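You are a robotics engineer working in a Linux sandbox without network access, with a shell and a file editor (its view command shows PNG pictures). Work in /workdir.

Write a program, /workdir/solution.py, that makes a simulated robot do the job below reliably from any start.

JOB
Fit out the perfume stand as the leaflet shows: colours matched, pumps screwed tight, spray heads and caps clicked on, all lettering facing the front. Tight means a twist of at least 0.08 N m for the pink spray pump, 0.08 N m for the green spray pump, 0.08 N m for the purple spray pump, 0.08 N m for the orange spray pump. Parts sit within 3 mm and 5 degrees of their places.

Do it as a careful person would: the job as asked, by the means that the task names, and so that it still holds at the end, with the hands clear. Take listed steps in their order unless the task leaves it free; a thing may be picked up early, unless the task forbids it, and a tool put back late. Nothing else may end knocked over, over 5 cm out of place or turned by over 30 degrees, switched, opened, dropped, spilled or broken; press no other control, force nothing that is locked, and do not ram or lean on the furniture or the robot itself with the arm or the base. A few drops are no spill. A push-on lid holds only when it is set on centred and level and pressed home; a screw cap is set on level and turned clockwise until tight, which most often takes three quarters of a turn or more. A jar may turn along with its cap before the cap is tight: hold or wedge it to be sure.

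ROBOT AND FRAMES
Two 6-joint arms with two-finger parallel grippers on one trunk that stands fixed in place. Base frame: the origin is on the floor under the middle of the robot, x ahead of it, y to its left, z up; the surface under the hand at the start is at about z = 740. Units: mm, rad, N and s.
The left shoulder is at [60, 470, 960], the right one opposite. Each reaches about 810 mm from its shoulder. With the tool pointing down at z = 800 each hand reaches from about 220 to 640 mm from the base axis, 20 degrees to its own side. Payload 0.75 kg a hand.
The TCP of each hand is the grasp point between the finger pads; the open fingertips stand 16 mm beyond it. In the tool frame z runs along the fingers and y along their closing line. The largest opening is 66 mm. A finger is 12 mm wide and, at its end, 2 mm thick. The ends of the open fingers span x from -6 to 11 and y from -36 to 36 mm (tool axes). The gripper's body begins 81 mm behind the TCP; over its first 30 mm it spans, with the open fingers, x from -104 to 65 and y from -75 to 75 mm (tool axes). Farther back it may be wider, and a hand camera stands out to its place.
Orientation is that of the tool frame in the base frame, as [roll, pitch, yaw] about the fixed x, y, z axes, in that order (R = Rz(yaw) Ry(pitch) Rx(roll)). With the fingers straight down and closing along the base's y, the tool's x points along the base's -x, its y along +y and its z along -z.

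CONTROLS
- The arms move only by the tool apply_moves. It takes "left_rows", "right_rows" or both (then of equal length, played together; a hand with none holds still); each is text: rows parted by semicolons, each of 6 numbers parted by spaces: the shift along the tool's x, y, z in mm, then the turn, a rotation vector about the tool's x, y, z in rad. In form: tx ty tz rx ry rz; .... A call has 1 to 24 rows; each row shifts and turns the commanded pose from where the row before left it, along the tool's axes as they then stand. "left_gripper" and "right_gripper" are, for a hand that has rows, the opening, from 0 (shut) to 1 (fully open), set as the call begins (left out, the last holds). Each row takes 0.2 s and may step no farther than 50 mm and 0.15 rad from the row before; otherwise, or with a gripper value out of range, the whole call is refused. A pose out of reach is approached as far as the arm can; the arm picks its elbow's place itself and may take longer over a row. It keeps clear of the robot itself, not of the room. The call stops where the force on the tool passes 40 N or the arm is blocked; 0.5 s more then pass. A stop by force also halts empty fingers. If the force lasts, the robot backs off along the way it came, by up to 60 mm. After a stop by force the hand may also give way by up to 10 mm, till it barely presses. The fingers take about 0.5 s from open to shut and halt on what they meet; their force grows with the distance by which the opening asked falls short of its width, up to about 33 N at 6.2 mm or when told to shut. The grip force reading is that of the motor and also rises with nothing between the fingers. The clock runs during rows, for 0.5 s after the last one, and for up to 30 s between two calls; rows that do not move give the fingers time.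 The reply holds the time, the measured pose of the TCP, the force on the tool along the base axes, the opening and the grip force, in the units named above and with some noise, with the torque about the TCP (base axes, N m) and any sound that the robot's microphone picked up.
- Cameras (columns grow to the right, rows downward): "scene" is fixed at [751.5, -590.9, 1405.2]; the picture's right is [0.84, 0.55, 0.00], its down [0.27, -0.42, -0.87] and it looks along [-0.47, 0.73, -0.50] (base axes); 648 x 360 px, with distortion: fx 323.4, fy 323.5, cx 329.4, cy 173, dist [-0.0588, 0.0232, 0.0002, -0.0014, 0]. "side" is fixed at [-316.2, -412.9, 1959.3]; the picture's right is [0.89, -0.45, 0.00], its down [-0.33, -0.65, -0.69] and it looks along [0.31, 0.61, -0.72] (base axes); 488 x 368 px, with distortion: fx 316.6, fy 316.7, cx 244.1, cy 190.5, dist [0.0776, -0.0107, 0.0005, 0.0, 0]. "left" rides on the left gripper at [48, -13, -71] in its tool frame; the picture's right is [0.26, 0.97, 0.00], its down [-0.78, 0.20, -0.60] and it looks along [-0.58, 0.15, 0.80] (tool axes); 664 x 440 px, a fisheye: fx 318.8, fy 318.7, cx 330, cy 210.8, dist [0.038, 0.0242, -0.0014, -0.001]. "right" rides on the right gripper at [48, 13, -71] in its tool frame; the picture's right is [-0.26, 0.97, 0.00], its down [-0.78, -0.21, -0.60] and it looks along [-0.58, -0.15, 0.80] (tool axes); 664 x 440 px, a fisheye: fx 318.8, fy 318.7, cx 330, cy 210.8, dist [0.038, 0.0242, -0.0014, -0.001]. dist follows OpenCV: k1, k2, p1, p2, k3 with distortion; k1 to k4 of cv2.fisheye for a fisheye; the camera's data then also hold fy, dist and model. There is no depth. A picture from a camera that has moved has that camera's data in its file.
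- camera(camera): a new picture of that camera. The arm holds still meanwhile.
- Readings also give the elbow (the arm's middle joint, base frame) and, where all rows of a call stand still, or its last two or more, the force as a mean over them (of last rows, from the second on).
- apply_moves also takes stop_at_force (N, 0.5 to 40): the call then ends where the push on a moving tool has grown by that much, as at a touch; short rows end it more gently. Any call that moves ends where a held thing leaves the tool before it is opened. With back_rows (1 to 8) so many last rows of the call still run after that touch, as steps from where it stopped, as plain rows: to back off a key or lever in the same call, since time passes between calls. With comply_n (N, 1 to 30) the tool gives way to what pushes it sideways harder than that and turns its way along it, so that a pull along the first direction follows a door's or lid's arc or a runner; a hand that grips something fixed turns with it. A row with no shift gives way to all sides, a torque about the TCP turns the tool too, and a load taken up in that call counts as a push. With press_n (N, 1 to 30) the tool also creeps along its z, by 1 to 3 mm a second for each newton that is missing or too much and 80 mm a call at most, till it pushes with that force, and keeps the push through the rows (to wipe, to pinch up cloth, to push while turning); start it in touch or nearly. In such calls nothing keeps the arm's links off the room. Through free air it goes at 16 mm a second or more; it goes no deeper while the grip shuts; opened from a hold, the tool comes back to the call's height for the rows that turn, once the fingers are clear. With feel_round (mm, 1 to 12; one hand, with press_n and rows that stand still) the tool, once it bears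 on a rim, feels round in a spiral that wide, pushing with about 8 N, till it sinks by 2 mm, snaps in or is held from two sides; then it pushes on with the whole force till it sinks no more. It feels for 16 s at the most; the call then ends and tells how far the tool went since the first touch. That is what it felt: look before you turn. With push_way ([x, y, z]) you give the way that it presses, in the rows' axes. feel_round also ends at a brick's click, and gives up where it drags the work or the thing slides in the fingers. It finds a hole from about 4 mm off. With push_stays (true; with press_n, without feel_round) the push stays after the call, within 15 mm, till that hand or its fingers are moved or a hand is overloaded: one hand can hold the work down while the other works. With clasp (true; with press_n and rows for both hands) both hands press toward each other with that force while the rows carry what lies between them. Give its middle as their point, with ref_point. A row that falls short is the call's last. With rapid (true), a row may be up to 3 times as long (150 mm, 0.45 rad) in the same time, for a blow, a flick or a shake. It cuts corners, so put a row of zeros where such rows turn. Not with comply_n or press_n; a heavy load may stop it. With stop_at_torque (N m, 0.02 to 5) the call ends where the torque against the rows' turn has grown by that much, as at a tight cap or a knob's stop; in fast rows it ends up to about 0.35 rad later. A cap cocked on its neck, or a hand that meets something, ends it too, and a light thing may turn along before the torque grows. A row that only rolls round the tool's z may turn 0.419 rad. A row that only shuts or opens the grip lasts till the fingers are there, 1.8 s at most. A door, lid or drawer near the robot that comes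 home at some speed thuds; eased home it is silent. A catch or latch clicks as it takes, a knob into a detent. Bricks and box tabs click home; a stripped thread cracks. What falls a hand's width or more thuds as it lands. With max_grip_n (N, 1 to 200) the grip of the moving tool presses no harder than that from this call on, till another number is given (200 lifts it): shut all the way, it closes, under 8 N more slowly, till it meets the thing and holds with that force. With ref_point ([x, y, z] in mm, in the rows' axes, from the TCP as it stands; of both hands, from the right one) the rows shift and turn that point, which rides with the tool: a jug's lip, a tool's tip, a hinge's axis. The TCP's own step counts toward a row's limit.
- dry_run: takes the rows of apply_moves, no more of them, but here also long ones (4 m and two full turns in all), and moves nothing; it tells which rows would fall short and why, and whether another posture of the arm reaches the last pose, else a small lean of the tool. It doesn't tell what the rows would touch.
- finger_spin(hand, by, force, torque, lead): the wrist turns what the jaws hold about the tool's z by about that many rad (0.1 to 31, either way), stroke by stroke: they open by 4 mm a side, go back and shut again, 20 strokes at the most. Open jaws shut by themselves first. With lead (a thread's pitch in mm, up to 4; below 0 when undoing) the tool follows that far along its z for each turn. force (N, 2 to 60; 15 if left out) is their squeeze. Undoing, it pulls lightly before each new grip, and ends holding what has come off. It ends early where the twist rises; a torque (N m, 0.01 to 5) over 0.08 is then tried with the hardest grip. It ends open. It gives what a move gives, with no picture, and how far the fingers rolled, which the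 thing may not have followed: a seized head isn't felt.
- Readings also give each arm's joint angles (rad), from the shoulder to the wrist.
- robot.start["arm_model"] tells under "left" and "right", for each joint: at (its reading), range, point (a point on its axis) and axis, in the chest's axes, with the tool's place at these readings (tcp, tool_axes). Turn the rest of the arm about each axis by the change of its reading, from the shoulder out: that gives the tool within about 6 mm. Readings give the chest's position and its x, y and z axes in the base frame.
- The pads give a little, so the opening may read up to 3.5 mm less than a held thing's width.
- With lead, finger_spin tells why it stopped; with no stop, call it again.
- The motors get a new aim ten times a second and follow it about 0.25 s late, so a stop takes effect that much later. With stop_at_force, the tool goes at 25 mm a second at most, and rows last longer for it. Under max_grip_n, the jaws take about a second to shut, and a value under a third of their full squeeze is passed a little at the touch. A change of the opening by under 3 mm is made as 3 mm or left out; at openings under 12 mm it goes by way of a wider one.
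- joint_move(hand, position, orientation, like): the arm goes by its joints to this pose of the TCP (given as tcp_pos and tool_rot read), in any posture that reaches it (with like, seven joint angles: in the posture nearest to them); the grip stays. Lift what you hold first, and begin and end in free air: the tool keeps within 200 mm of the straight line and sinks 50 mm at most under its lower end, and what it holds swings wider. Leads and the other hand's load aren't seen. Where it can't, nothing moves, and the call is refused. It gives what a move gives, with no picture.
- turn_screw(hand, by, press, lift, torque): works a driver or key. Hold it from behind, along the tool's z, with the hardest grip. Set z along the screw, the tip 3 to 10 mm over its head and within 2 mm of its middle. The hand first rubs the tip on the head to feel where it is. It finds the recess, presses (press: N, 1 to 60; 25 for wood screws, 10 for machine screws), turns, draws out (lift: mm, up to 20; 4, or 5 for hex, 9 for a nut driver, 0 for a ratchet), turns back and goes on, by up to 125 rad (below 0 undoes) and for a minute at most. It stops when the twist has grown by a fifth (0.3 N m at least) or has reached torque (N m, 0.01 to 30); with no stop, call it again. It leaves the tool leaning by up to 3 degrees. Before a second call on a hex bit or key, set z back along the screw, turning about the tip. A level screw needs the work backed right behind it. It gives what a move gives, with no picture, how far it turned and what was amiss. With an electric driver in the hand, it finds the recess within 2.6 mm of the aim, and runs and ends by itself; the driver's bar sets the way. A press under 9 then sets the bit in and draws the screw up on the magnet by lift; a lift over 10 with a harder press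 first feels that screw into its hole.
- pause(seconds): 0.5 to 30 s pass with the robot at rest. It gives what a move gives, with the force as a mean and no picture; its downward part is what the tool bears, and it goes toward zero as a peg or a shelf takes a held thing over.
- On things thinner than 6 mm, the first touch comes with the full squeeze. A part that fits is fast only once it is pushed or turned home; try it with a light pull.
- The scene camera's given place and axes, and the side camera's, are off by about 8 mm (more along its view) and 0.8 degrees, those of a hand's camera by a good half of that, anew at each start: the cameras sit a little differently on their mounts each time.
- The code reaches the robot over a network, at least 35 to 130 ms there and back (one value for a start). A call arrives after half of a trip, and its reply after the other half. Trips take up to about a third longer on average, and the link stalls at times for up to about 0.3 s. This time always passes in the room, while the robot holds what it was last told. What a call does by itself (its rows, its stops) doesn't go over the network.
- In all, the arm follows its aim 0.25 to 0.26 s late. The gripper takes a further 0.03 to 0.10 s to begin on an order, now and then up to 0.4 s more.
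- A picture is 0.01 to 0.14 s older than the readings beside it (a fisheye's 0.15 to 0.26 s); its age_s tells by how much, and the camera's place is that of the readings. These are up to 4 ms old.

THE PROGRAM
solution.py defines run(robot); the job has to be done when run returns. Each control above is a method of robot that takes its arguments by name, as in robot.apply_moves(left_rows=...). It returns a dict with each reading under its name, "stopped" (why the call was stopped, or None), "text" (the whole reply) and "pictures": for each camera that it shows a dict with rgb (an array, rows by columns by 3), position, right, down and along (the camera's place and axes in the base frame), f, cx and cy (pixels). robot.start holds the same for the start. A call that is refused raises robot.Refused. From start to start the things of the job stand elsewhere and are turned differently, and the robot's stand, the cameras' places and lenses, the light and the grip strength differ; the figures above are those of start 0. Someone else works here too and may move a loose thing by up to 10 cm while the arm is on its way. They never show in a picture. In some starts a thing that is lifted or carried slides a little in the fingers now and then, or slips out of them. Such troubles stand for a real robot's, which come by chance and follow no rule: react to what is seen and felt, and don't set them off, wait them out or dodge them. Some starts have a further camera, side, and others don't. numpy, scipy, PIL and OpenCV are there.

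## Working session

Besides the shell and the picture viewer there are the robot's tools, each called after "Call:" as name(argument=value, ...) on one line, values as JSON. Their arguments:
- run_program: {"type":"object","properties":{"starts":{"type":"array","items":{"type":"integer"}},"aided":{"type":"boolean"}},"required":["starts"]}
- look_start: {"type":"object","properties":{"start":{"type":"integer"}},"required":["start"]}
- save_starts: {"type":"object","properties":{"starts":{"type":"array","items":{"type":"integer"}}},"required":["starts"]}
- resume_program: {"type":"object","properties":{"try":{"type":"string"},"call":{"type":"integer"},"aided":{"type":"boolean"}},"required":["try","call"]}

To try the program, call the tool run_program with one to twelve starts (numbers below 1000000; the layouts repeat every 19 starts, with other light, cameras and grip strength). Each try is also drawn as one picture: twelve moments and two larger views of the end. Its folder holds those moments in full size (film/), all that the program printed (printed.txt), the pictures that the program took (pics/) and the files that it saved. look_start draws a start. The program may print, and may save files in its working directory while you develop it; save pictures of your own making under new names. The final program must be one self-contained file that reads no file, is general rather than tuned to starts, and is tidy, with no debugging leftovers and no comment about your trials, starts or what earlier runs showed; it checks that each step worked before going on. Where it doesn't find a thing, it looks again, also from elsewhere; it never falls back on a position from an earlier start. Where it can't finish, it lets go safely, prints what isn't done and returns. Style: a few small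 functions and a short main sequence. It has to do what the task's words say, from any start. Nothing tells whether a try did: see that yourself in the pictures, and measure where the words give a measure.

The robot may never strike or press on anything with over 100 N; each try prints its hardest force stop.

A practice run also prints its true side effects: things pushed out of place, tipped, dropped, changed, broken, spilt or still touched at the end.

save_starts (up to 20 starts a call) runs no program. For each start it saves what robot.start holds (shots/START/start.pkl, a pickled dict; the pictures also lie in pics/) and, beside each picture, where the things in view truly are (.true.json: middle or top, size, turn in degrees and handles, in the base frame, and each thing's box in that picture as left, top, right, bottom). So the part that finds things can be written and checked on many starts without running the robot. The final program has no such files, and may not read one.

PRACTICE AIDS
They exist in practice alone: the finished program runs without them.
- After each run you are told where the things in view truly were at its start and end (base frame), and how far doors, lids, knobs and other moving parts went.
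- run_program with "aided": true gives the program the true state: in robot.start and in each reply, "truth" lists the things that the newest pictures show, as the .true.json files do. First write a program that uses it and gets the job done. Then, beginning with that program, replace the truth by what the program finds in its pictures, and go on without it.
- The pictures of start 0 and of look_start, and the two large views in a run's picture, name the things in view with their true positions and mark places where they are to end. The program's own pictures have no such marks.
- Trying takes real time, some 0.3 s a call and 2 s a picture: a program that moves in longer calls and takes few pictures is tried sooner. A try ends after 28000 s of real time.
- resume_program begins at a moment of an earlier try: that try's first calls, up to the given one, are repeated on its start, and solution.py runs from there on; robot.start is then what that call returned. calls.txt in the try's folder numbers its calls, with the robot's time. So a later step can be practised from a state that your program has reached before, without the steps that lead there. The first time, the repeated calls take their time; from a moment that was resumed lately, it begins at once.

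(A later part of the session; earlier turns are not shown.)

```bash
cd /workdir && sed -n 521,1020p solution.py
```

```text
def calibrate(arms, stand, stand_marks, finger_marks):
    """Finds the arms' errors and the stand's pose that explain all the edges. Gives that pose."""
    def placed(x):
        return frame((yaw_of(stand) + x[-1]) * Z, (*stand[:2, 3] + x[-3:-1], STAND_TOP))

    def misses(x):
        errors = dict(zip(arms, x[:-3].reshape(len(arms), -1)))
        out = []
        for edges in stand_marks + finger_marks:
            arm = edges.view.arm
            thing = inv(arm.tool(edges.view.joints, errors[arm])) @ placed(x) if edges in stand_marks else np.eye(4)
            out.append(edges.misses(inv(arm.mount(errors[arm])) @ thing, errors[arm][15]))
        return np.concatenate(out) / 2

    sigma = np.r_[np.tile(ERROR_SIZES, len(arms)), 50, 50, 0.3]
    x = np.r_[np.concatenate([arm.errors for arm in arms]), 0, 0, 0]
    for scale in (20, 3, 0.4):
        x = least_squares(misses, sigma, scale, 2, x)
    for arm, errors in zip(arms, x[:-3].reshape(len(arms), -1)):
        arm.errors = errors
    return placed(x)


# ---------------------------------------------------------------- the parts and how they look

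COLOURS = ('pink', 'green', 'purple', 'orange')
STEPS = ('bottle', 'pump', 'head', 'cap', 'slab', 'plate')
ROUND, CLICKING, PLATE_FORMS = STEPS[1:4], STEPS[2:4], STEPS[4:]
POCKET = {colour: shift(*middle - 20 * Z) for colour, middle in zip(COLOURS, POCKETS)}
RING = np.column_stack([f(np.arange(32) * np.pi / 16) for f in (np.cos, np.sin, np.zeros_like)])


def drum(radius, low, high, bevel=0.0):
    return np.vstack([r * RING + z * Z for r, z in ((radius - bevel, low), (radius, low + bevel),
                                                    (radius, high - bevel), (radius - bevel, high))])


def block(x, y, low, high, bevel=0.0):
    half, signs = np.array([x, y, (high - low) / 2]), np.array(list(itertools.product((-1, 1), repeat=3)))
    return np.vstack([signs * (half - bevel * (1 - axis)) for axis in np.eye(3)]) + (low + high) / 2 * Z


# Convex pieces of each kind of part, and whether they are painted. The front is towards -y.
# A slab is the name plate when it has fallen flat; its upper edge is then towards -y.
PIECES = {
    'bottle': [(block(15.9, 15.9, 0, 58.2, 1.3), True), (drum(7.5, 58.2, 70, 0.8), False)],
    'pump': [(drum(12.3, 0, 2), True), (drum(9.6, 2, 14.8, 0.7), True), (drum(5, 14.8, 17.8), True),
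             (drum(1.9, 17.8, 27, 0.3), False), (drum(3.2, -11, 0), False), (drum(1.5, -48, -11), False)],
    'head': [(drum(6.2, 0, 14.2, 0.5), True)],
    'cap': [(drum(13.1, 0, 39.4, 1.0), True)],
    'slab': [(block(60, 11, 0, 3), True)],
    'plate': [(block(60, 1.5, 0, 22), True)],
}
PLATE_IN_SLAB = frame(np.pi / 2 * X, (0, 11, 1.5))


def outlines(view, pose, pieces, spacing=3.0):
    """Points and tangents on each piece's outline that no other piece hides, and the outlines in pixels."""
    eye = carry(inv(pose), view.eye[:3, 3])
    chains, polygons = [], []
    for corners, _ in pieces:
        ahead = unit(corners.mean(0) - eye)
        across = unit(np.cross(ahead, (0.6, 0.7, 0.1)))
        flat = (corners - eye) @ np.array([across, np.cross(ahead, across)]).T / ((corners - eye) @ ahead)[:, None]
        hull = cv2.convexHull((flat * 320).astype(np.float32), clockwise=True, returnPoints=False)[:, 0]
        loop = np.r_[hull, hull[0]]
        length = np.r_[0, np.cumsum(norm(np.diff(flat[loop], axis=0), axis=1))] * 320
        at = np.linspace(0, length[-1], int(length[-1] / spacing) + 6, endpoint=False)
        side = np.searchsorted(length, at, 'right') - 1
        edges = corners[loop[side + 1]] - corners[loop[side]]
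        points = corners[loop[side]] + edges * ((at - length[side]) / np.diff(length)[side])[:, None]
        chains.append((points, unit(edges)))
        polygons.append(view.project(carry(pose, points)).astype(np.float32))
    seen = []
    for i, (points, tangents) in enumerate(chains):
        keep = np.ones(len(points), bool)
        for j, (corners, painted) in enumerate(pieces):
            low, high = corners[:, 2].min(), corners[:, 2].max()
            behind = (eye[2] > high) if pieces[i][0][:, 2].mean() > high else (eye[2] < low)
            if j != i and not (behind and painted != pieces[i][1]):
                keep &= np.array([cv2.pointPolygonTest(polygons[j], tuple(map(float, p)), True) < -1.5 for p in polygons[i]])
        seen.append((points[keep], tangents[keep]))
    return seen, polygons


# Name, range of hue, least saturation and least brightness. Later lines overrule earlier ones.
TINTS = (('glare', 0, 360, -1, 240), ('glare', 170, 350, 0.09, 200), ('wood', 24, 60, 0.13, 0), ('gold', 35, 56, 0.43, 0),
         ('pink', 315, 365, 0.24, 0), ('green', 85, 170, 0.24, 0), ('purple', 245, 298, 0.24, 0),
         ('orange', 5, 23, 0.42, 0), ('orange', 5, 31, 0.62, 0), ('orange', 5, 35, 0.43, 215))
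PALE_TINTS = (('wood', 45, 90, 0.06, 0), ('green', 125, 185, 0.12, 0), ('purple', 260, 297, 0.12, 0), ('pink', 297, 355, 0.08, 0))
LABEL = {name: i for i, name in enumerate([*COLOURS, 'gold', 'wood', 'grey', 'glare', 'hidden'])}


def sorted_by_tint(colours, white, tints, otherwise):
    hue, saturation, value = np.moveaxis(cv2.cvtColor((colours / white).astype(np.float32), cv2.COLOR_RGB2HSV), -1, 0)
    labels, brightness = np.full(hue.shape, LABEL[otherwise], np.uint8), colours.max(-1)
    saturation[saturation * value < 7] = 0
    for name, low, high, least, dimmest in tints:
        labels[((hue - low) % 360 < high - low) & (saturation > least) & (brightness > dimmest)] = LABEL[name]
    return labels


def labels_of(colours, white):
    """Sorts pixels by hue and saturation. Overexposed ones have lost the camera's colour cast."""
    labels = sorted_by_tint(colours, white, TINTS, 'grey')
    return np.where(labels == LABEL['glare'], sorted_by_tint(colours, 1, PALE_TINTS, 'glare'), labels)


def white_of(views, stand):
    """The colour that the grey top of the stand has in these pictures."""
    grid = carry(stand, level_grid(np.arange(-115, 115, 3), np.r_[-38, -35, -22, -18, -14, -10, 34, 38], 0))
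    colours = np.vstack([image[free] for image, free in (view.from_above(grid) for view in views)])
    return np.median(colours / colours.mean(1, keepdims=True), 0)


def paint_edge(view, colour, painted):
    def strength(profile):
        labels = labels_of(profile, view.arm.white)
        own, other = labels == LABEL[colour], (labels < LABEL['wood']) & (labels != LABEL[colour])
        inside, outside = own[:, :-8] | own[:, 2:-6], own[:, 8:]
        shining = (labels[:, :-8] == LABEL['glare']) & (labels[:, 8:] != LABEL['glare'])
        gate = np.select([outside, inside, shining], [0.1, 1, 0.7], 0.3) if painted else np.where(own[:, :-8], 0.1, 0.6)
        return np.minimum(any_edge(profile), 0.25 + 0.2 * any_edge(profile)) * gate * ~other[:, :-8]
    return strength


def part_edges(views, colour, *models):
    return lambda pose, reach: [Edges(view, pose, points, tangents, paint_edge(view, colour, painted), reach)
                                for view in views for pieces in models
                                for (points, tangents), (_, painted) in zip(outlines(view, pose, pieces)[0], pieces)
                                if len(points)]


def patch(xs, zs, y):
    return np.array([(x, y, z) for x in xs for z in zs])


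def disc(radius):
    return np.vstack([RING[::4] * 0.2, RING[::2] * 0.5, RING[1::2] * 0.75, RING]) * radius


# What tells apart the poses of a part that have the same outline: the step from one such pose to the next and
# their number; then the place, facing and size of the mark (a label, an opening or lettering), and its contrast.
Mark = collections.namedtuple('Mark', 'step count points facing size contrast')
MARKS = {'bottle': Mark(frame(np.pi / 2 * Z), 4, patch(np.linspace(-9, 9, 6), [26, 28, 30, 37, 39, 46], -15.9), -Y, 20, 0.35),
         'pump': Mark(np.eye(4), 1, disc(9), -Z, 0, 1),
         'head': Mark(frame(np.pi * X, 14.2 * Z), 2, disc(4), -Z, 8, 0.1),
         'cap': Mark(frame(np.pi * X, 39.4 * Z), 2, disc(10), -Z, 20, 0.14),
         'slab': Mark(frame(np.pi * Z), 2, carry(PLATE_IN_SLAB, patch(range(-45, 46), range(14, 18), 1.5)), Z, 8, 0.008),
         'plate': Mark(frame(np.pi * Z), 2, patch(range(-45, 46), [10.5, 12, 13.5, 15], -1.5), -Y, 8, 0.008)}


class Part:
    """A loose part. Its pose is None until it has been seen."""

    def __init__(self, kind, colour):
        self.colour, self.name = colour, '%s %s' % (colour, kind)
        self.pose, self.last, self.handle, self.fitted, self.inspected = None, None, None, False, False
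        self.searches, self.mishaps, self.moves, self.turned, self.tight = 0, 0, 0, 0.0, False
        self.take_form(kind)

    def take_form(self, kind):
        self.kind, self.pieces, self.mark, self.evidence = kind, PIECES[kind], MARKS[kind], np.zeros(MARKS[kind].count)
        self.corners = np.vstack([corners for corners, _ in self.pieces])
        self.top = [(block(60, 1.5, 9, 22), True)] if kind == 'plate' else self.pieces[:4]
        self.body = np.vstack([corners for corners, painted in self.top if painted])

    def done(self):
        return self.fitted and (self.tight or self.kind != 'pump')

    def solids(self):
        return [] if self.pose is None else [carry(self.pose, corners) for corners, _ in self.pieces]

    def middle(self):
        return carry(self.pose, self.body.mean(0))

    def alike(self):
        return [self.pose @ np.linalg.matrix_power(self.mark.step, k) for k in range(self.mark.count)]


# ---------------------------------------------------------------- finding parts

WORKSPACE = np.array([(170, -560, TABLE + 2), (760, 600, TABLE + 84)])
TRAY_TOP, RACK_TOP, VOXEL = 748.0, 801.0, 4.0


def votes(views, points):
    """For each label and point, in how many pictures the point falls on that label."""
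    counts = np.zeros((len(LABEL), len(points)), np.float32)
    for view in views:
        counts[view.labels_at(view.project(points)), np.arange(len(points))] += 1
    return counts


def nearest_views(views, point, count=10):
    """The closest of the pictures that show a point."""
    seeing = [view for view in views if view.labels_at(view.project(point)) != LABEL['hidden']]
    return sorted(seeing, key=lambda view: norm(view.eye[:3, 3] - point))[:count]


def outside(solids, points):
    """How far points lie outside the nearest of some convex solids."""
    faces = [ConvexHull(corners).equations for corners in solids]
    return np.min([(points @ face[:, :3].T + face[:, 3]).max(1) for face in faces], 0, initial=99)


def voxels(low, high, step):
    """The points of a grid that fills a box, in batches."""
    return np.array_split(np.stack(np.meshgrid(*[np.arange(a, b, step) for a, b in zip(low, high)]), -1).reshape(-1, 3), 20)


def trust_for(colour):
    """How much each label says about a colour. Glare and other colours may merely hide it."""
    return np.array([{colour: 1, 'wood': 1, 'grey': 1, 'hidden': 0}.get(name, 0.4) for name in LABEL])


def coloured(counts, colour):
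    return counts[LABEL[colour]] > 0.45 * trust_for(colour) @ counts + 0.6


def clumps(points, radius, count):
    """The middles of the largest heaps of points, seen from above."""
    middles = []
    while len(points) > 2 and len(middles) < count:
        tree = cKDTree(points[:, :2])
        near, far = (tree.query_ball_point(points[:, :2], r, return_length=True) for r in (radius, 2 * radius))
        densest = points[np.argmax(near - 0.3 * far)]
        heap = norm(points[:, :2] - densest[:2], axis=1) < 1.3 * radius
        middles.append(points[heap].mean(0))
        points = points[norm(points[:, :2] - middles[-1][:2], axis=1) > 1.5 * radius]
    return middles


def postures(part):
    """The ways in which a part may stand or lie, with the heights of its origin, leaving out those that look alike."""
    kind, floors = part.kind, np.array([TABLE, TRAY_TOP, STAND_TOP])
    if kind in PLATE_FORMS:
        return [(frame(rad(yaw) * Z), np.r_[floors, TRAY_TOP + 8] if kind == 'slab' else floors) for yaw in range(0, 180, 3)]
    standing = range(0, 90, 15) if kind == 'bottle' else [0]
    lying = range(0, 360, 20) if kind == 'pump' else range(0, 180, 15)
    tipped = frame(rad(99 if kind == 'pump' else 90) * X)
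    radius = -carry(tipped, PIECES[kind][0][0])[:, 2].min()
    levels = [floors] + [np.array([RACK_TOP])] * (kind in CLICKING and part.moves > 0)
    return ([(frame(rad(yaw) * Z), [RACK_TOP] if kind == 'pump' else level) for yaw in standing for level in levels]
            + [(frame(rad(yaw) * Z) @ tipped, level + radius) for yaw in lying for level in levels])


def likeness(views, part, pose, body, moves=np.zeros((1, 3))):
    """For each move of a pose: how much more of the part's colour lies just inside its outline than just outside."""
    total, weight = np.zeros(len(moves)), np.zeros(len(moves))
    colour = np.array([{part.colour: 1, 'glare': 0.4}.get(name, 0) for name in LABEL])
    trust = trust_for(part.colour)
    body, middle = carry(pose, body), carry(pose, body.mean(0))
    for view in views:
        hull = cv2.convexHull(view.project(body).astype(np.float32))[:, 0]
        loop = np.vstack([hull, hull[:1]])
        length = np.r_[0, np.cumsum(norm(np.diff(loop, axis=0), axis=1))]
        rim = np.column_stack([np.interp(np.arange(36) * length[-1] / 36, length, side) for side in loop.T])
        out = unit(np.roll(rim, -1, 0) - np.roll(rim, 1, 0))[:, ::-1] * [1, -1]
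        rim = rim + (view.project(middle + moves) - view.project(middle))[:, None]
        for gap in np.array([1, 1.5]) + np.array([0.1, 0.3]) * cv2.contourArea(hull) / length[-1]:
            inner, outer = view.labels_at(rim - gap * out), view.labels_at(rim + gap * out)
            seen = trust[inner] * (outer != LABEL['hidden'])
            total, weight = total + (seen * (colour[inner] - colour[outer])).sum(1), weight + seen.sum(1)
    return total / (weight + 20)


def guesses(views, part, points):
    """For each heap of coloured points, the pose in which a part looks most like it. The best comes first."""
    found, size = [], np.ptp(part.body, axis=0).max()
    span = np.linspace(-1, 1, 9) * min(4 + size / 5, 16)
    for middle in clumps(points, size / 2, 10):
        near, tries = nearest_views(views, middle, 8), []
        for turn, heights in postures(part):
            pose = shift(*(middle - carry(turn, part.body.mean(0)))[:2], heights[0]) @ turn
            moves = np.array(list(itertools.product(span, span, np.subtract(heights, heights[0]))))
            scores = likeness(near, part, pose, part.body, moves)
            tries.append((scores.max(), shift(*moves[scores.argmax()]) @ pose))
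        found.append(max(tries, key=lambda guess: guess[0]))
    return [pose for _, pose in sorted(found, key=lambda guess: -guess[0])]


def top_faces(part, pose):
    """A bottle's upper face. It keeps its colour in pictures in which the sides mirror the table."""
    heights = part.body @ pose[2, :3].round()
    return [part.body[heights > heights.max() - 2]] if part.kind == 'bottle' else []


def resemblance(views, part, pose):
    """Above 1 where the pictures clearly show a part at a pose."""
    least = 0.27 if part.kind == 'plate' else 0.42
    return max(likeness(views, part, pose, body)[0] for body in [part.body] + top_faces(part, pose)) / least


def slid_lengthwise(views, pose):
    """Moves the name plate to where the yellow of its upper edge ends. Its outline hardly tells that."""
    slides, steps = np.arange(-16, 16.1, 0.5), 0
    for view, end in itertools.product(views, (1, -1)):
        image, free = view.from_above(carry(pose, np.add.outer(slides, (59 * end, 61 * end))[..., None] * X + 22 * Z))
        steps += free.all(1) * np.maximum((image[:, 0] - image[:, 1]) @ [1, 1, -2], 0)
    return pose @ shift(slides[np.argmax(steps - 0.01 * abs(slides))])


def refine(views, part, pose, reaches=(10, 7, 5, 3, 2, 2)):
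    """Fits a part's outline to the pictures. Gives the pose and the number of points that then lie on edges."""
    tilt, pieces = (0.002, part.top) if abs(pose[2, 2]) > 0.99 else (0.08 if part.kind == 'pump' else 0.01, part.pieces)
    models = [pieces] + [[(face, True), pieces[1]] for face in top_faces(part, pose)]
    tilts = (0.001, 0.05) if part.kind == 'slab' else (tilt, tilt)
    pose, edges = fit(part_edges(views, part.colour, *models), pose, [*tilts, 0.12, 4, 4, 1.5], reaches,
                      frame(yaw_of(pose) * Z, carry(pose, part.body.mean(0))))
    return slid_lengthwise(views, pose) if part.kind == 'plate' else pose, sum(marks.hits().sum() for marks in edges)


def reversals(part, pose):
    """The poses of a lying part that only its unpainted pieces tell apart."""
    turns = {'bottle': 2, 'pump': 18}.get(part.kind, 1) if pose[2, 2] < 0.5 else 1
    middle = shift(*carry(pose, part.body.mean(0)))
    return [middle @ frame(2 * np.pi * i / turns * Z) @ inv(middle) @ pose for i in range(turns)]


def sighting(views, part, kind, points):
    """Looks for a part in one form. Gives the number of its outline's points that lie on edges, the form and the pose."""
    part.take_form(kind)
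    for guess in guesses(views, part, points)[:2]:
        near = nearest_views(views, carry(guess, part.body.mean(0)), 8)
        pose = max((refine(near[:5], part, pose, (8, 5, 3)) for pose in reversals(part, guess)), key=lambda found: found[1])[0]
        pose, hits = refine(near, part, pose)
        if resemblance(near, part, pose) > 1:
            return hits, kind, pose
    return -1, kind, None


def recognise(views, part, points):
    """Gives a part the pose at which the pictures show it, or None. Once it has been handled, the name plate may lie flat."""
    forms = PLATE_FORMS if part.kind in PLATE_FORMS and part.moves else [part.kind]
    _, kind, part.pose = max((sighting(views, part, kind, points) for kind in forms), key=lambda found: found[0])
    part.take_form(kind)
    if part.pose is not None:
        part.searches, part.evidence = 0, expectation(part)


def mottling(part, light):
    """How uneven the light is over a part's mark. Letters make it ripple along the name plate."""
    if part.kind in PLATE_FORMS:
        along = light.reshape(-1, 4).mean(1)
        return np.median(abs(gaussian_filter1d(along, 1) - gaussian_filter1d(along, 4)))
    plane = np.c_[part.mark.points, np.ones(len(light))]
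    return np.std(light - plane @ np.linalg.lstsq(plane, light, rcond=None)[0])


def mark_shows(view, part, pose):
    """From -1 to 1: how surely a picture shows a part's mark where this pose has it."""
    points = carry(pose, part.mark.points)
    towards = view.eye[:3, 3] - points.mean(0)
    facing = unit(towards) @ pose[:3, :3] @ part.mark.facing
    pixels = view.project(points)
    labels = view.labels_at(pixels)
    if facing < 0.2 or (labels == LABEL['hidden']).mean() > 0.1:
        return 0
    weight, own = min(facing * part.mark.size * 27 / norm(towards), 1) ** 2, labels == LABEL[part.colour]
    colours = sample(view.image, pixels[None])[0]
    if part.kind == 'bottle':  # A label begins with a step up to white all across the side, which a reflection does not.
        own, pale = own.reshape(-1, 2, 3).mean((0, 2)), np.log(colours.min(1) + 10).reshape(-1, 2, 3).mean(2)
        return weight * own[0] ** 2 * (np.clip(np.diff(pale).min() / part.mark.contrast - 0.7, 0, 1) - own[1])
    light = np.log(colours.mean(1) + 10)
    return weight * (own.mean() > 0.35) * np.clip(2 * mottling(part, light) / part.mark.contrast - 2, -(part.kind != 'slab'), 1)


def in_front(view, part, solids):
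    """Those solids that may hide a part in a picture."""
    return [solid for solid in solids if norm(solid.mean(0) - view.eye[:3, 3]) < norm(part.middle() - view.eye[:3, 3])]


def turn_right_way(views, part, others):
    """Adds what the pictures tell about a part's mark, and takes the likeliest look-alike pose. Tells if that is another."""
    for view in views:
        clear = view.past(in_front(view, part, others))
        part.evidence += [mark_shows(clear, part, pose) for pose in part.alike()]
    best = np.argmax(part.evidence + 0.01 * (np.arange(part.mark.count) == 0))
    part.pose, part.evidence = part.alike()[best], np.roll(part.evidence, -best)
    return best > 0


def expectation(part):
    """Before a mark is seen: standing parts are likely upright, and a plate likely faces the robot.

    A slab that shows no lettering lies face down, and has likely kept its heading as it fell.
    """
    if part.kind == 'slab':
        return np.array([pose[:3, 0] @ part.last[:3, 0] / 4 for pose in part.alike()])
    likely = {'plate': -X / 4, 'bottle': 0 * X}.get(part.kind, -Z / 2)
    return np.array([pose[:3, :3] @ part.mark.facing @ likely for pose in part.alike()])


def find_parts(views, parts, known, low=WORKSPACE[0], high=WORKSPACE[1]):
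    """Looks for parts, the largest first. Known are the solids that they cannot be in, by colour."""
    heaps = {part.colour: [] for part in parts}
    for points in voxels(np.maximum(low, WORKSPACE[0]), np.minimum(high, WORKSPACE[1]), VOXEL):
        counts = votes(views, points)
        for colour, heap in heaps.items():
            heap.append(points[coloured(counts, colour)])
    for colour, heap in heaps.items():
        left, taken = np.vstack(heap), list(known.get(colour, []))
        left = left[outside(known[None], left) > 3]
        for part in sorted((part for part in parts if part.colour == colour), key=lambda part: -ConvexHull(part.body).volume):
            clear = [view.past(taken) for view in views]
            left = left[coloured(votes(clear, left), colour)]
            recognise(clear, part, left)
            taken += part.solids()


def inked(views, batches):
    """Those points that fall on dark print in most of the pictures that show them."""
    lights = (view.image.mean(2) for view in views)
    inks = [light < 0.7 * cv2.morphologyEx(light, cv2.MORPH_CLOSE, np.ones((25, 25))) for light in lights]
    for points in batches:
        score = 0
        for view, ink in zip(views, inks):
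            column, row = np.clip(view.project(points) + 0.5, 0, np.subtract(ink.shape[::-1], 1)).astype(int).T
            score += (view.free[row, column] > 0) * (ink[row, column] - 0.7)
        yield points[score > 1.01]


def find_leaflet(views):
    """The leaflet as a flight of solids. Its dark print lies on a plane that leans away from the robot."""
    points = np.vstack(list(inked(views, voxels((380, -520, TABLE + 90), (900, 620, TABLE + 290), 6.0))))
    planes = [frame(rad(yaw) * Z, TABLE * Z) @ frame(rad(20) * Y) for yaw in range(-30, 31)]
    depths = [np.sort(carry(inv(plane), points)[:, 0]) for plane in planes]
    crowds = np.array([np.searchsorted(d, d + 8) - np.searchsorted(d, d - 8) for d in depths])
    if not crowds.size or crowds.max() < 30:
        return []
    i, j = np.unravel_index(crowds.argmax(), crowds.shape)
    local = carry(inv(planes[i]), points)
    print_on = np.sort(local[abs(local[:, 0] - depths[i][j]) < 8, 1])
    first = np.argmax(np.searchsorted(print_on, print_on + 410) - np.arange(len(print_on)))
    side = print_on[(print_on >= print_on[first]) & (print_on < print_on[first] + 410)]
    foot = frame(yaw_of(planes[i]) * Z) @ shift(depths[i][j] / np.cos(rad(20)), (side[0] + side[-1]) / 2)
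    half = 235 - (side[-1] - side[0] - 380) / 2
    return [carry(foot, block(70 - 0.18 * z, half, TABLE, TABLE + z + 15) + (64 + 0.18 * z) * X) for z in range(0, 300, 15)]


def bare_table(views):
    """Spots with room round them where the pictures show the bare table."""
    grid = level_grid(np.arange(200, 700, 5.0), np.arange(-450, 551, 5.0), TABLE)
    seen, bare = np.zeros((2, *grid.shape[:2]))
    for view in views:
        labels, light = view.labels_at(view.project(grid)), view.from_above(grid)[0].mean(2)
        bare += np.isin(labels, [LABEL['wood'], LABEL['glare']]) & (light > 0.6 * np.percentile(view.image.mean(2), 85))
        seen += labels != LABEL['hidden']
    spare = 5 * cv2.distanceTransform(np.pad(bare > 0.5 * seen + 0.5, 1).astype(np.uint8), cv2.DIST_L2, 5)[1:-1, 1:-1]
    spots = []
    for point in sorted(grid[spare > 28], key=lambda point: abs(point[1])):
        if all(norm(point - other) > 35 + abs(point[1]) / 5 for other in spots):
            spots.append(point)
    return spots


# ---------------------------------------------------------------- room to move, and the choice of grasps

CELL, MAP_CORNER, MAP_SIZE = 2.0, np.array([-100, -900]), (550, 900)
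BASE_PLATE = block(140, 800, TABLE, 833) + 38 * X
PAD = 2.0
BODY = np.array([(x, y, z) for z, xs, ys in (
    (-60, (30, 48, 66), (-22, 0, 22)), (-81, (-35, -13, 8, 30), np.linspace(-75, 75, 8)), (-84, (-104, -81, -58), (-27, 0, 27)),
    (-111, (-35, 30), (-75, 75)), (-135, (-104, -70), (-27, 27)), (-150, (-45, 0, 45), (-45, 0, 45)),
    (-200, (-50, 0, 50), (-50, 0, 50))) for x in xs for y in ys])

# Where a part is held: height on it, depth beyond the tool point, width, spare room a side, force, and extra cost.
Handle = collections.namedtuple('Handle', 'height depth width spare force cost')
HANDLES = {'bottle': [Handle(46, 7, 32, 6, 25, 0), Handle(28, 7, 32, 6, 25, 2), Handle(12, 7, 32, 6, 25, 4)],
           'pump': [Handle(12, 10, 19.2, 6, 25, 0), Handle(14, 10, 19.2, 6, 25, 0.4)]
           + [Handle(height, 12, 3, 4, 15, 4) for height in (-17, -28, -41, -46)],
           'head': [Handle(8.5, 10, 12.4, 5, 200, 0), Handle(8.5, 13, 12.4, 5, 200, 2), Handle(7, 13, 12.4, 5, 200, 3)],
           'cap': [Handle(26, 5, 26, 4, 20, 0)],
           'slab': [Handle(4.5, 15, 22, 4, 25, 0)],
           'plate': [Handle(18.5, 12.3, 3, 4, 200, 0)]}
PLATE_ASIDE = 40


def cells(points):
    return (np.asarray(points)[..., :2] - MAP_CORNER) / CELL


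def finger_points(opening):
    """Points all over both fingers, in the tool frame."""
    corners = fingers(opening)
    corners[..., 1] = np.clip(corners[..., 1], -opening / 2 - 27, opening / 2 + 27)
    shares = np.array([0, 0.08, 0.17, 0.3, 0.45, 0.65, 0.85])[:, None, None, None]
    sections = np.concatenate([corners[:, 0] + shares * (corners[:, 1] - corners[:, 0]), corners[:, 1:].swapaxes(0, 1)])
    weights = np.array([[(1 - a) * (1 - b), (1 - a) * b, a * (1 - b), a * b] for a in np.linspace(0, 1, 4) for b in (0, 0.5, 1)])
    return (weights @ sections).reshape(-1, 3)


class Room:
    """Height maps of the things on the table, widened by margins."""

    def __init__(self, floor, solids):
        heights = np.full(MAP_SIZE, floor, np.float32)
        for corners in sorted(solids, key=lambda corners: corners[:, 2].max()):
```

```bash
cd /workdir && sed -n 1021,1500p solution.py
```

```text
            hull = cv2.convexHull((cells(corners)[:, ::-1] * 8).round().astype(np.int32))
            cv2.fillConvexPoly(heights, hull, float(corners[:, 2].max()), shift=3)
        self.tight, self.easy, self.wide = (
            cv2.dilate(np.maximum(heights, floor + more), cv2.getStructuringElement(cv2.MORPH_ELLIPSE, (size, size)))
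            for size, more in ((3, 0), (7, 0), (15, 15)))
        self.narrow = cv2.erode(heights, cv2.getStructuringElement(cv2.MORPH_ELLIPSE, (3, 3)))

    @staticmethod
    def gap(heights, poses, points):
        """For each pose, how far its points stay above a height map."""
        spots = points @ poses[..., :3, :3].swapaxes(-1, -2) + poses[..., None, :3, 3]
        i, j = np.moveaxis(np.clip(cells(spots) + 0.5, 0, np.subtract(MAP_SIZE, 1)).astype(int), -1, 0)
        return (spots[..., 2] - heights[i, j]).min(-1)

    def headroom(self, poses, opening, load=None, close=False):
        """How far the hand and its load could sink and still travel safely, or at least pass close by."""
        points = np.vstack([finger_points(opening)[::2], BODY] + ([] if load is None else [load]))
        return self.gap(self.easy, poses, points) - 5 if close else self.gap(self.wide, poses, points) - 15


def route(arm, goal, room, opening, load=None):
    """A joint path to a pose that keeps clear of everything, by rising and pulling in at its ends if need be."""
    ends = np.array([arm.tool(), goal])
    turns = [[q for rise, pull in ((0, 0), (25, 0), (60, 0), (30, 30), (110, 0), (60, 70), (110, 50), (160, 100), (160, 200))
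              for q in [arm.solve(shift(*rise * Z + pull * unit((arm.shoulder - end[:3, 3]) * [1, 1, 0])) @ end)]
              if within_limits(q, -0.05) or not rise] for end in ends]
    ways = [np.array([arm.joints, a, b, turns[1][0]]) for a, b in itertools.product(*turns) if within_limits(turns[1][0], -0.05)]
    ways.sort(key=lambda stops: abs(np.diff(stops, axis=0)).max(1).sum())
    for close in (False, True):
        least = min(room.headroom(ends, opening, load, close).min(), 0) - 1
        for path in map(joint_path, ways):
            steps = np.vstack([np.linspace(a, b, 4)[1:] for a, b in zip([arm.joints, *path], path)])
            if all(room.headroom(arm.tool(q), opening, load, close) >= least for q in steps):
                return path
    raise NoWay('the %s hand finds no free way' % arm.side)


def grasps_of(kind, handle):
    """Tool poses in the part's frame, from above and leaning about the closing line, and their extra costs."""
    spins = rad((90, 270) if kind in ROUND else (0, 90, 180, 270) if kind == 'bottle' else (0, 180))
    asides = {'plate': (PLATE_ASIDE, -PLATE_ASIDE), 'slab': (0, 25, -25)}.get(kind, [0])
    leans = [5, 10, 15, 20, 30, 40, 50, 60, 75, 90, 100, 110, 125] + [140, 150, 165, 175] * (kind in CLICKING)
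    grasps = [(frame(spin * Z, (aside, 0, handle.height + 2.5 * abs(np.sin(lean)) * (kind == 'pump')))
               @ frame((np.pi + lean) * Y) @ shift(-PAD, 0, -handle.depth),
               handle.cost + abs(lean) + 2 * lean ** 2 * (kind in ROUND) + abs(aside) / 100 * (kind == 'slab'))
              for spin in spins for lean in rad(np.r_[0, np.outer(leans, [1, -1]).ravel()]) for aside in asides]
    return tuple(map(np.array, zip(*grasps)))


def hand_costs(arms, tools, room, opening, level, lift):
    """For each arm and tool pose, how awkward it is to come down to it. Infinite where that cannot be done."""
    costs = np.full((len(arms), len(tools)), np.inf)
    usable = np.flatnonzero((abs(tools[:, 2, 1]) < 0.66) & (tools[:, 2, 2] < -0.35))
    usable = usable[np.any([arm.reaches(tools[usable], 0.03) for arm in arms], 0)]
    if not len(usable):
        return costs
    tools, tips = tools[usable], finger_points(opening)
    body = room.gap(room.wide, tools, BODY)
    free = (room.gap(room.narrow, tools, tips) > 0.5) & (body > -2) & ((tools[:, 2, :3] @ tips.T).min(1) + tools[:, 2, 3] > level)
    cost = 2 * np.arccos(-tools[:, 2, 2].clip(-1, 1)) + 8 * abs(tools[:, 2, 1]) + np.maximum(8 - body, 0) / 3
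    cost += 1.5 * (room.gap(room.easy, tools, tips) < 0.5) + 10 * (room.gap(room.tight, tools, tips) < 0.5)
    hovers = tools.copy()
    hovers[:, 2, 3] += np.maximum(-room.headroom(tools, opening), lift)
    for row, arm in zip(costs, arms):
        joints = np.array([arm.solve(tools), arm.solve(hovers)])
        margins = np.minimum(joints - LOWEST, HIGHEST - joints).min(0)
        strain = (np.clip(1 - margins / 0.35, 0, 1) ** 2).sum(1) + 0.1 * abs(joints[0, :, 5])
        strain += 2 * np.clip(1.3 - joints[0, :, 2], 0, 1) ** 2
        row[usable] = np.where(free & (margins > 0.03).all(1), cost + 2 * strain, np.inf)
    return costs


def first_leg(costs, start, goal, rests):
    """The hand and grasp (as an index) and the place to carry a part to: the goal, else a rest on the way to it."""
    places, table, here, rest_table = [goal], costs(goal)[None], costs(start), None
    best = np.inf, None, None
    for _ in range(4):
        i, grasp = np.unravel_index(np.argmin(table + here), table.shape)
        if table[i, grasp] + here[grasp] < best[0]:
            best = table[i, grasp] + here[grasp], grasp, places[i]
        if best[0] < 8 or not rests:
            break
        rest_table = np.array([costs(place) for place in rests]) if rest_table is None else rest_table
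        places, table = rests, rest_table + (rest_table + table.min(0)).min(1, keepdims=True) + 4
    return best[1:]


# ---------------------------------------------------------------- the bench: moving about and looking

def down(heading=0.0, pitch=0.0, roll=0.0, at=(0, 0, 0)):
    """A pose with the fingers down and the camera looking along the heading."""
    return frame(heading * Z, at) @ frame(-pitch * Y) @ frame(roll * X) @ frame(np.pi * Y)


def gaze(distance, heading, pitch, roll):
    """A tool pose from which the camera sees the origin clear of the fingers."""
    return down(heading, pitch, roll) @ shift(0.24 * distance - 48, 0, 71 - distance)


def leaning(arm, point, angle):
    """A turn about a point that tips a hand above it back towards the shoulder."""
    return frame(rad(angle) * np.cross(unit((point - arm.shoulder) * [1, 1, 0]), Z), point)


class Bench:
    """The arms and all that is known about the things on the table."""

    def __init__(self, robot):
        self.arms = [Arm(robot, side) for side in ('left', 'right')]
        self.parts = {(kind, colour): Part(kind, colour) for kind in STEPS[:4] for colour in COLOURS}
        self.parts['plate', 'gold'] = Part('plate', 'gold')
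        self.stand, self.fixtures, self.views, self.holes, self.bare = None, [BASE_PLATE], [], [], []
        self.floor, self.out, self.upsets = TABLE + 85, set(self.arms), 0
        self.held, self.hold, self.slid = None, None, False

    def solids(self, *without):
        return [solid for part in self.parts.values() if part not in without for solid in part.solids()]

    def furniture(self):
        return self.fixtures + ([] if self.stand is None else [carry(self.stand, block(120, 42.5, -30, 0))])

    def room(self, *without):
        return Room(self.floor, self.furniture() + self.solids(self.held, *without))

    def load(self):
        return None if self.held is None else carry(self.hold, self.held.corners[::5])

    def ready_for(self, part):
        """Tells whether all is in place that goes in before a part."""
        return part.kind not in ROUND or self.parts[STEPS[STEPS.index(part.kind) - 1], part.colour].done()

    def shift_stand(self, pose):
        """Takes a new pose of the stand, and moves what is in it along."""
        for part in self.parts.values():
            if part.fitted:
                part.pose = pose @ inv(self.stand) @ part.pose
        self.stand = pose

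    def park(self, arm):
        if arm in self.out:
            arm.follow(route(arm, down(at=(290, 500 * arm.sign, 1020)), self.room(), arm.opening, self.load()))
            self.out.remove(arm)

    def move(self, arm, goal, opening=None, rest=0):
        """Takes a hand to a pose, with the other one out of its way."""
        for other in self.out - {arm}:
            self.park(other)
        self.out.add(arm)
        path = route(arm, goal, self.room(), max(arm.opening, opening or 0), self.load())
        last = path[-2] if len(path) > 1 else arm.joints
        path = [*path[:-1], (last + 3 * path[-1]) / 4, path[-1]]
        arm.follow(path, rest, **({} if opening is None else {arm.side + '_gripper': opening / OPEN}))

    def clearance(self, tool, opening, least):
        """How far above a pose the hand is clear of everything."""
        return max(least, -float(self.room().headroom(tool, opening, self.load())))

    def rise(self, arm, least=20):
        """Lifts a hand straight up until it is clear, or as far as it reaches."""
        tool = arm.tool()
        goals = [shift(z=up) @ tool for up in np.linspace(self.clearance(tool, arm.opening, least), 0, 9)]
        arm.line(next((goal for goal in goals if arm.reaches(goal, -0.04)), tool), 10)

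    def usable(self, arm, poses):
        """Those of some poses that a hand can safely take."""
        poses = np.array(poses)
        poses = poses[arm.reaches(poses, 0.04)]
        return poses[self.room().headroom(poses, OPEN if self.held is None else arm.opening, self.load()) > 0]

    def look(self, arm, poses):
        """A picture from the first of these poses that the hand can get to, or None."""
        for pose in self.usable(arm, poses)[:4]:
            try:
                self.move(arm, pose, OPEN if self.held is None else None, rest=2)
            except NoWay:
                continue
            return self.picture(arm)

    def picture(self, arm):
        view = View(arm)
        view.load = [] if self.held is None else [carry(arm.tool() @ self.hold, corners) for corners, _ in self.held.pieces]
        return view

    def share_seen(self, arm, tool, points):
        """The share of some points that a hand's camera would see from a pose, with the fingers open."""
        view = next(view for view in self.views if view.arm is arm)
        return (view.labels_at(view.lens(carry(inv(tool @ arm.mount()), points))) != LABEL['hidden']).mean()

    def look_along(self, arm, tool, points=None):
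        """Two pictures of the place that a tool pose aims at, from its left and its right, with some points in sight."""
        inward, views = unit((arm.shoulder - tool[:3, 3]) * [1, 1, 0]), []
        for side in (1, -1):
            poses = [shift(*up * Z + pull * inward) @ tool @ shift(-ahead, side * aside, -back)
                     for pull in (0, 25, 60) for back in (55, 75, 100, 130) for aside, ahead, up in SIDE_STEPS]
            if points is not None:
                poses.sort(key=lambda pose: -min(round(5 * self.share_seen(arm, pose, points) - 0.3), 5))
            views.append(self.look(arm, poses))
        if not any(views):
            raise NoWay('the %s hand cannot look there' % arm.side)
        return [view for view in views if view]

    def circle(self, arm, centre, stations):
        """Pictures of a place from many sides. A station is a turn, a pitch, a roll and a distance."""
        bearing, views = np.arctan2(*(centre - arm.shoulder)[1::-1]), []
        for turn, pitch, roll, distance in stations:
            gazes = [gaze(distance + more, bearing + rad(turn), rad(pitch), rad(roll)) for more in (0, 30, 60, 120)]
            views.append(self.look(arm, [leaning(arm, centre, lean) @ pose for pose in gazes for lean in range(0, 50, 5)]))
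        return [view for view in views if view]

    def overview(self, arm, height):
        """Pictures of this arm's half of the table."""
        views = [self.look(arm, [down(rad(heading) * arm.sign, rad(pitch), 0, (x, y * arm.sign, height))])
                 for x, y, pitch, heading in OVERVIEW]
        return [view for view in views if view]

    def nearest_arm(self, point):
        return min(self.arms, key=lambda arm: norm(arm.shoulder - point))


SIDE_STEPS = ((28, 15, 0), (28, 15, 25), (28, 0, 20), (28, -15, 0), (10, 30, 10), (10, -10, 0), (15, 0, 45))
OVERVIEW = ((230, 400, 0, 0), (390, 390, 12, 10), (390, 220, 12, 0), (230, 230, 0, 0), (230, 60, 0, 0), (360, 50, 12, -15))
STATIONS = ((0, 0, 0, 290), (60, 0, 0, 230), (100, 0, 20, 250), (45, 30, 0, 270),
            (0, 35, 0, 300), (-45, 25, 0, 260), (-100, 0, -20, 250), (-60, 0, 0, 230))


def calibrate_on_stand(bench):
    """Finds the stand and calibrates both arms on it."""
    for height in (1000, 1060):
        bench.views = [view for arm in bench.arms for view in bench.overview(arm, height)]
        sightings = [found for found in map(spot_stand, bench.views) if found]
        if sightings:
            break
    else:
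        raise Trouble('the stand is not to be seen')
    bench.stand = max(sightings, key=lambda found: found[1][1].hits().sum())[0]
    stand_marks = [edges for _, marks in sightings for edges in marks]
    finger_marks = [finger_edges(view) for view in bench.views]
    bench.stand = calibrate(bench.arms, bench.stand, stand_marks, finger_marks)
    for arm in bench.arms[::-1]:
        for view in bench.circle(arm, bench.stand[:3, 3], STATIONS):
            bench.views.append(view)
            found = spot_stand(view, bench.stand) or spot_stand(view)
            stand_marks += found[1] if found else []
        bench.stand = calibrate(bench.arms, bench.stand, stand_marks, finger_marks)
    for view in bench.views:
        view.place()
    for arm in bench.arms:
        arm.white = white_of([view for view in bench.views if view.arm is arm], bench.stand)


def add_holders(bench):
    """The pumps' rack and the plate's holder, which lie under those parts."""
    pumps = [bench.parts['pump', colour].pose for colour in COLOURS]
    bench.holes = [np.r_[pose[:2, 3], RACK_TOP] for pose in pumps if pose is not None and pose[2, 2] > 0.9]
    if len(bench.holes) > 1:
        a, b = max(itertools.combinations(bench.holes, 2), key=lambda pair: norm(pair[0] - pair[1]))
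        rack = frame(np.arctan2(*(b - a)[1::-1]) * Z, (a + b) / 2 * [1, 1, 0])
        bench.fixtures.append(carry(rack, block(157 - norm(b - a) / 2, 15, TABLE, RACK_TOP)))
    if bench.parts['plate', 'gold'].pose is not None:
        bench.fixtures.append(carry(bench.parts['plate', 'gold'].pose, block(66, 9, -9, 9)))


def survey(bench):
    """Finds everything on the table."""
    calibrate_on_stand(bench)
    bench.fixtures += find_leaflet(bench.views)
    bench.bare = bare_table(bench.views)
    identify(bench, bench.views, list(bench.parts.values()))
    search(bench)
    add_holders(bench)
    bench.floor = TABLE


# ---------------------------------------------------------------- keeping track of the things

def identify(bench, views, parts, low=WORKSPACE[0], high=WORKSPACE[1]):
    """Looks for parts in pictures, and tells which way round they are."""
    known = {None: [solid for solid in bench.fixtures if solid[:, 2].max() > RACK_TOP + 1]}
    for part in bench.parts.values():
        known.setdefault(part.colour, []).extend([] if part in parts else part.solids())
    find_parts(views, parts, known, low, high)
    for part in parts:
        if part.pose is not None:
            turn_right_way(views, part, bench.solids(part))
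            part.last, part.inspected = part.pose, False


def search(bench, wanted=None):
    """Looks for each lost part from several sides: where it was last, or by its like, and then all over the table."""
    for part in bench.parts.values():
        if part.pose is None and (part is wanted or not part.searches):
            part.searches += 1
            like = [other.last for other in bench.parts.values() if other.kind == part.kind and other.last is not None]
            centre = np.r_[(np.mean(like or [bench.stand], 0) if part.last is None else part.last)[:2, 3], STAND_TOP]
            stations = np.roll(STATIONS, part.searches + part.mishaps // 2, 0)[[0, 1, 3, 4, 6]]
            views = bench.circle(bench.nearest_arm(centre), centre, stations)
            identify(bench, views, [part], centre - 160, centre + 160)
            if part.pose is None:
                views += [view for arm in bench.arms for view in bench.overview(arm, 1040 - 13 * (part.searches % 6))]
                identify(bench, views, [part])
            notice_moves(bench, views[:5])


def lose(part, why):
    part.pose, part.fitted = None, False
    raise Trouble('the %s %s' % (part.name, why))


def look_at(bench, part, pose):
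    """A picture that shows where a pose has a part's mark, as squarely as a hand can manage; or None."""
    points, facing, room, options = carry(pose, part.mark.points), pose[:3, :3] @ part.mark.facing, bench.room(part), []
    spot = points.mean(0)
    points = np.vstack([spot + 12 * RING[::4], spot + 1.3 * (points[::3] - spot)])
    for bearing, out, up in itertools.product(rad(np.arange(0, 360, 30)), (70, 120, 170), (130, 190)):
        eye = spot + up * Z - out * np.array([np.cos(bearing), np.sin(bearing), 0])
        sharpness = unit(eye - spot) @ facing / norm(eye - spot)
        if sharpness > 0.0012 and room.gap(room.tight, np.eye(4), np.linspace(spot, eye, 30)[1:]) > 0:
            for arm, turn, lean in itertools.product(bench.arms, rad([0, -45, 45]), (0, 20, 40)):
                tool = leaning(arm, eye, lean) @ down(bearing + turn) @ shift(*-arm.mount()[:3, 3])
                if arm.reaches(tool, 0.04) and bench.share_seen(arm, tool, points) == 1:
                    options.append((sharpness * (1 if arm in bench.out else 0.6) - 1e-5 * lean, arm, tool))
    options.sort(key=lambda option: -option[0])
    for arm in dict.fromkeys(arm for _, arm, _ in options):
        view = bench.look(arm, [tool for _, other, tool in options if other is arm])
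        if view:
            return view


def inspect(bench, part):
    """Looks at a part from more sides while it is not clear which way round it is."""
    tried = []
    while not part.inspected:
        rivals = [pose for pose, evidence in zip(part.alike(), part.evidence) if evidence > part.evidence[0] - 0.7]
        untried = [pose for pose in rivals if not any(np.allclose(pose, other, atol=0.1) for other in tried)]
        part.inspected = len(rivals) == 1 or not untried
        if not part.inspected:
            tried.append(untried[0])
            view = look_at(bench, part, untried[0])
            turn_right_way([view] if view else [], part, bench.solids(part))


def notice_moves(bench, views):
    """Marks as lost the loose parts in whose places most of the pictures show nothing."""
    for part in bench.parts.values():
        if part.pose is not None and not part.fitted and part is not bench.held:
            points = part.middle() + 0.6 * (carry(part.pose, part.body[::5]) - part.middle())
            shares = [votes([view.past(in_front(view, part, bench.furniture()))], points).mean(1) for view in views
                      if norm(view.eye[:3, 3] - part.middle()) < 300]
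            empty = sum(share[LABEL['wood']] + share[LABEL['grey']] > 0.75 and share[LABEL[part.colour]] < 0.02
                        for share in shares)
            if empty > max(1, sum(share[LABEL[part.colour]] > 0.3 for share in shares)):
                part.pose = None


def locate(bench, part, views):
    """Measures a loose part in close pictures. Tells whether it lies quite otherwise than it seemed to."""
    others = [view.past(in_front(view, part, bench.solids(part))) for view in views]
    pose, hits = refine(others, part, part.pose)
    if part.kind == 'bottle' and pose[2, 2] < 0.5:  # From afar, its label may have been taken for its end.
        fits = [refine(others, part, turned @ shift(z=slide))
                for turned in reversals(part, part.pose) for slide in range(-24, 25, 12)]
        pose = max([(pose, 1.1 * hits)] + fits, key=lambda found: found[1])[0]
    if resemblance(others, part, pose) < 0.7:
        lose(part, 'is not where it was')
    mistaken = norm(pose[:3, 3] - part.pose[:3, 3]) > 15
    part.pose = part.last = pose
    if mistaken:
        part.evidence, part.inspected = expectation(part), False
    notice_moves(bench, views)
    return turn_right_way(views, part, bench.solids(part)) or mistaken


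def measure_hold(bench, views):
    """Measures how the held part sits between the fingers. Gives how far it has moved there: infinite if it is not found."""
    part, before, downward = bench.held, bench.hold, unit(views[0].arm.tool()[2, :3] * [-1, 0, -1])
    if views[0].opening < part.handle.width - 3 and not bench.slid:
        bench.slid, bench.hold = True, shift(*(part.handle.height / 2 + 2) * downward) @ before
        raise Trouble('the %s has slid to the fingertips' % part.name)
    if bench.slid or part.kind in PLATE_FORMS:  # The camera sees little of the plate, which tells less than the grasp does.
        return 0
    alike = bench.solids(*[other for other in bench.parts.values() if other.colour != part.colour or other is part])
    in_hand = [view.past(alike) for view in views]
    for view in in_hand:
        view.eye = view.arm.mount()
    axes, fits = frame(np.column_stack([np.cross(Y, downward), Y, downward]), (PAD, 0, part.handle.depth)), []
    for drop, tilt in itertools.product((0, 4, 8), rad([0, -12, 12])):
        pose, edges = fit(part_edges(in_hand, part.colour, part.pieces), axes @ frame(tilt * Y, drop * Z) @ inv(axes) @ before,
                          [0.01, 0.04, 0.01, 0.7, 0.4, 2], (10, 6, 4, 2, 2), axes)
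        fits.append((share_found(edges, 15) - 0.1 * bool(fits), pose, in_sight(edges)))
        if fits[0][0] > 0.6:
            break
    share, pose, _ = max(fits, key=lambda found: found[0])
    bench.hold = pose if share > 0.4 else before
    for view in views:
        view.load = [carry(view.arm.tool(view.joints) @ bench.hold, corners) for corners, _ in part.pieces]
    if share < 0.33 and fits[0][2] > 20:
        return np.inf
    return norm(carry(before, part.corners) - carry(bench.hold, part.corners), axis=1).max()


def stack_of(bench, colour):
    """The parts of a colour that are in the stand, from the bottom up."""
    return [part for part in bench.parts.values() if part.colour == colour and part.fitted]


def stack_edges(bench, views, colour):
    """The outline of a bottle in its pocket and of what is on it, in the frame of the stand."""
    stack = stack_of(bench, colour)
    bottle, pieces = stack[0], [(block(15.9, 15.9, 20, 58.2, 1.3), True)] + (stack[0].pieces[1:] if len(stack) == 1 else [])
    for part in stack[1:]:
        height = carry(inv(bottle.pose), part.pose[:3, 3])[2]
        pieces = [(corners, paint) for corners, paint in pieces if corners[:, 2].min() < height - 3]
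        pieces += [(corners + height * Z, paint) for corners, paint in part.top]
    clear = [view.past(view.load + in_front(view, bottle, bench.solids(bench.held, *stack))) for view in views]
    return part_edges(clear, colour, [(carry(POCKET[colour], corners), paint) for corners, paint in pieces])


def fit_stand(bench, views, guess):
    """Fits the stand with its bottles, and then its own edges where those leave them in sight. Gives its pose and the edges."""
    solids = [carry(guess @ inv(bench.stand), solid) if part.fitted else solid
              for part in bench.parts.values() if part is not bench.held for solid in part.solids()]
    own = stand_edges([view.past(solids + view.load) for view in views])
    models = [own] + [stack_edges(bench, views, colour) for colour in COLOURS if stack_of(bench, colour)]
    pose = fit(lambda moved, reach: [edges for model in models for edges in model(moved, reach)],
               guess, [0.002, 0.002, 0.04, 4, 4, 1.5], (12, 8, 5, 3))[0]
    return fit(own, pose, [0.002, 0.002, 0.01, 1, 1, 1], (2, 2))


def measure_stand(bench, views):
    """Measures the stand in close pictures. Tells whether it is still about where it was."""
    pose, edges = fit_stand(bench, views, bench.stand)
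    if in_sight(edges) > 40 and share_found(edges) < 0.35:
        find_stand_again(bench)
        return False
    bench.shift_stand(frame(yaw_of(pose) * Z, pose[:3, 3]))
    return True


def find_stand_again(bench):
    """Looks for the stand round its last place. Gives the pictures."""
    centre, arm = bench.stand[:3, 3], next(iter(bench.out))
    views = bench.circle(arm if bench.held else bench.nearest_arm(centre), centre, STATIONS[::2])
    yaws = yaw_of(bench.stand) + rad(np.arange(-45, 46, 5))
    poses = [bench.stand] + [guess for view in views for guess in stand_guesses(view, centre, 120, yaws)[:3]]
    fits = [fit_stand(bench, views, guess) for guess in poses]
    pose, edges = max(fits, key=lambda found: sum(marks.hits().sum() for marks in found[1]))
    if share_found(edges) > 0.4:
        bench.shift_stand(frame(yaw_of(pose) * Z, pose[:3, 3]))
    return views


def measure_stack(bench, views, colour):
    """Fits a bottle in the stand, with what is on it. Tells whether the top part is there, or None if it is hidden."""
    stack = stack_of(bench, colour)
    stand, edges = fit(stack_edges(bench, views, colour), bench.stand, [0.002, 0.002, 0.02, 1.5, 1.5, 1], (8, 6, 4, 3, 2, 2),
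                       bench.stand @ POCKET[colour])
    change = stand @ POCKET[colour] @ inv(stack[0].pose)
    top = [marks for marks in edges if marks.points[:, 2].min() > (inv(stand) @ change @ stack[-1].pose)[2, 3] - 0.1]
    for part in stack if len(views) == 2 else []:
        part.pose = change @ part.pose
    return bool(share_found(top) > 0.25) if in_sight(top) > 12 else None


def confirm_stack(bench, views, colour):
    """Measures a stack. Its top part counts as lost if it is not locked on and further pictures do not show it either."""
    top = stack_of(bench, colour)[-1]
    if measure_stack(bench, views, colour) is False:
        if not measure_stack(bench, find_stand_again(bench), colour) and (top.kind == 'bottle' or not top.done()):
            lose(top, 'is not in its seat')


def check_plate(bench, plate):
    """The name plate counts as loose again if its lettering is at the back, or if it slopes with one end on the stand."""
    view = look_at(bench, plate, plate.pose)
    views = [view] if view else bench.circle(bench.nearest_arm(plate.middle()), plate.middle(), STATIONS[1::2])
    counts = votes(views, carry(plate.pose, patch(range(-50, 51, 4), (13, 16, 19), 0))).sum(1)
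    if counts[LABEL['gold']] + counts[LABEL['wood']] < 0.25 * counts[:-1].sum():
        lose(plate, 'is not in its slot')
    band = patch(range(-50, 51), np.arange(13, 38, 0.5), 0).reshape(101, -1, 3)
```

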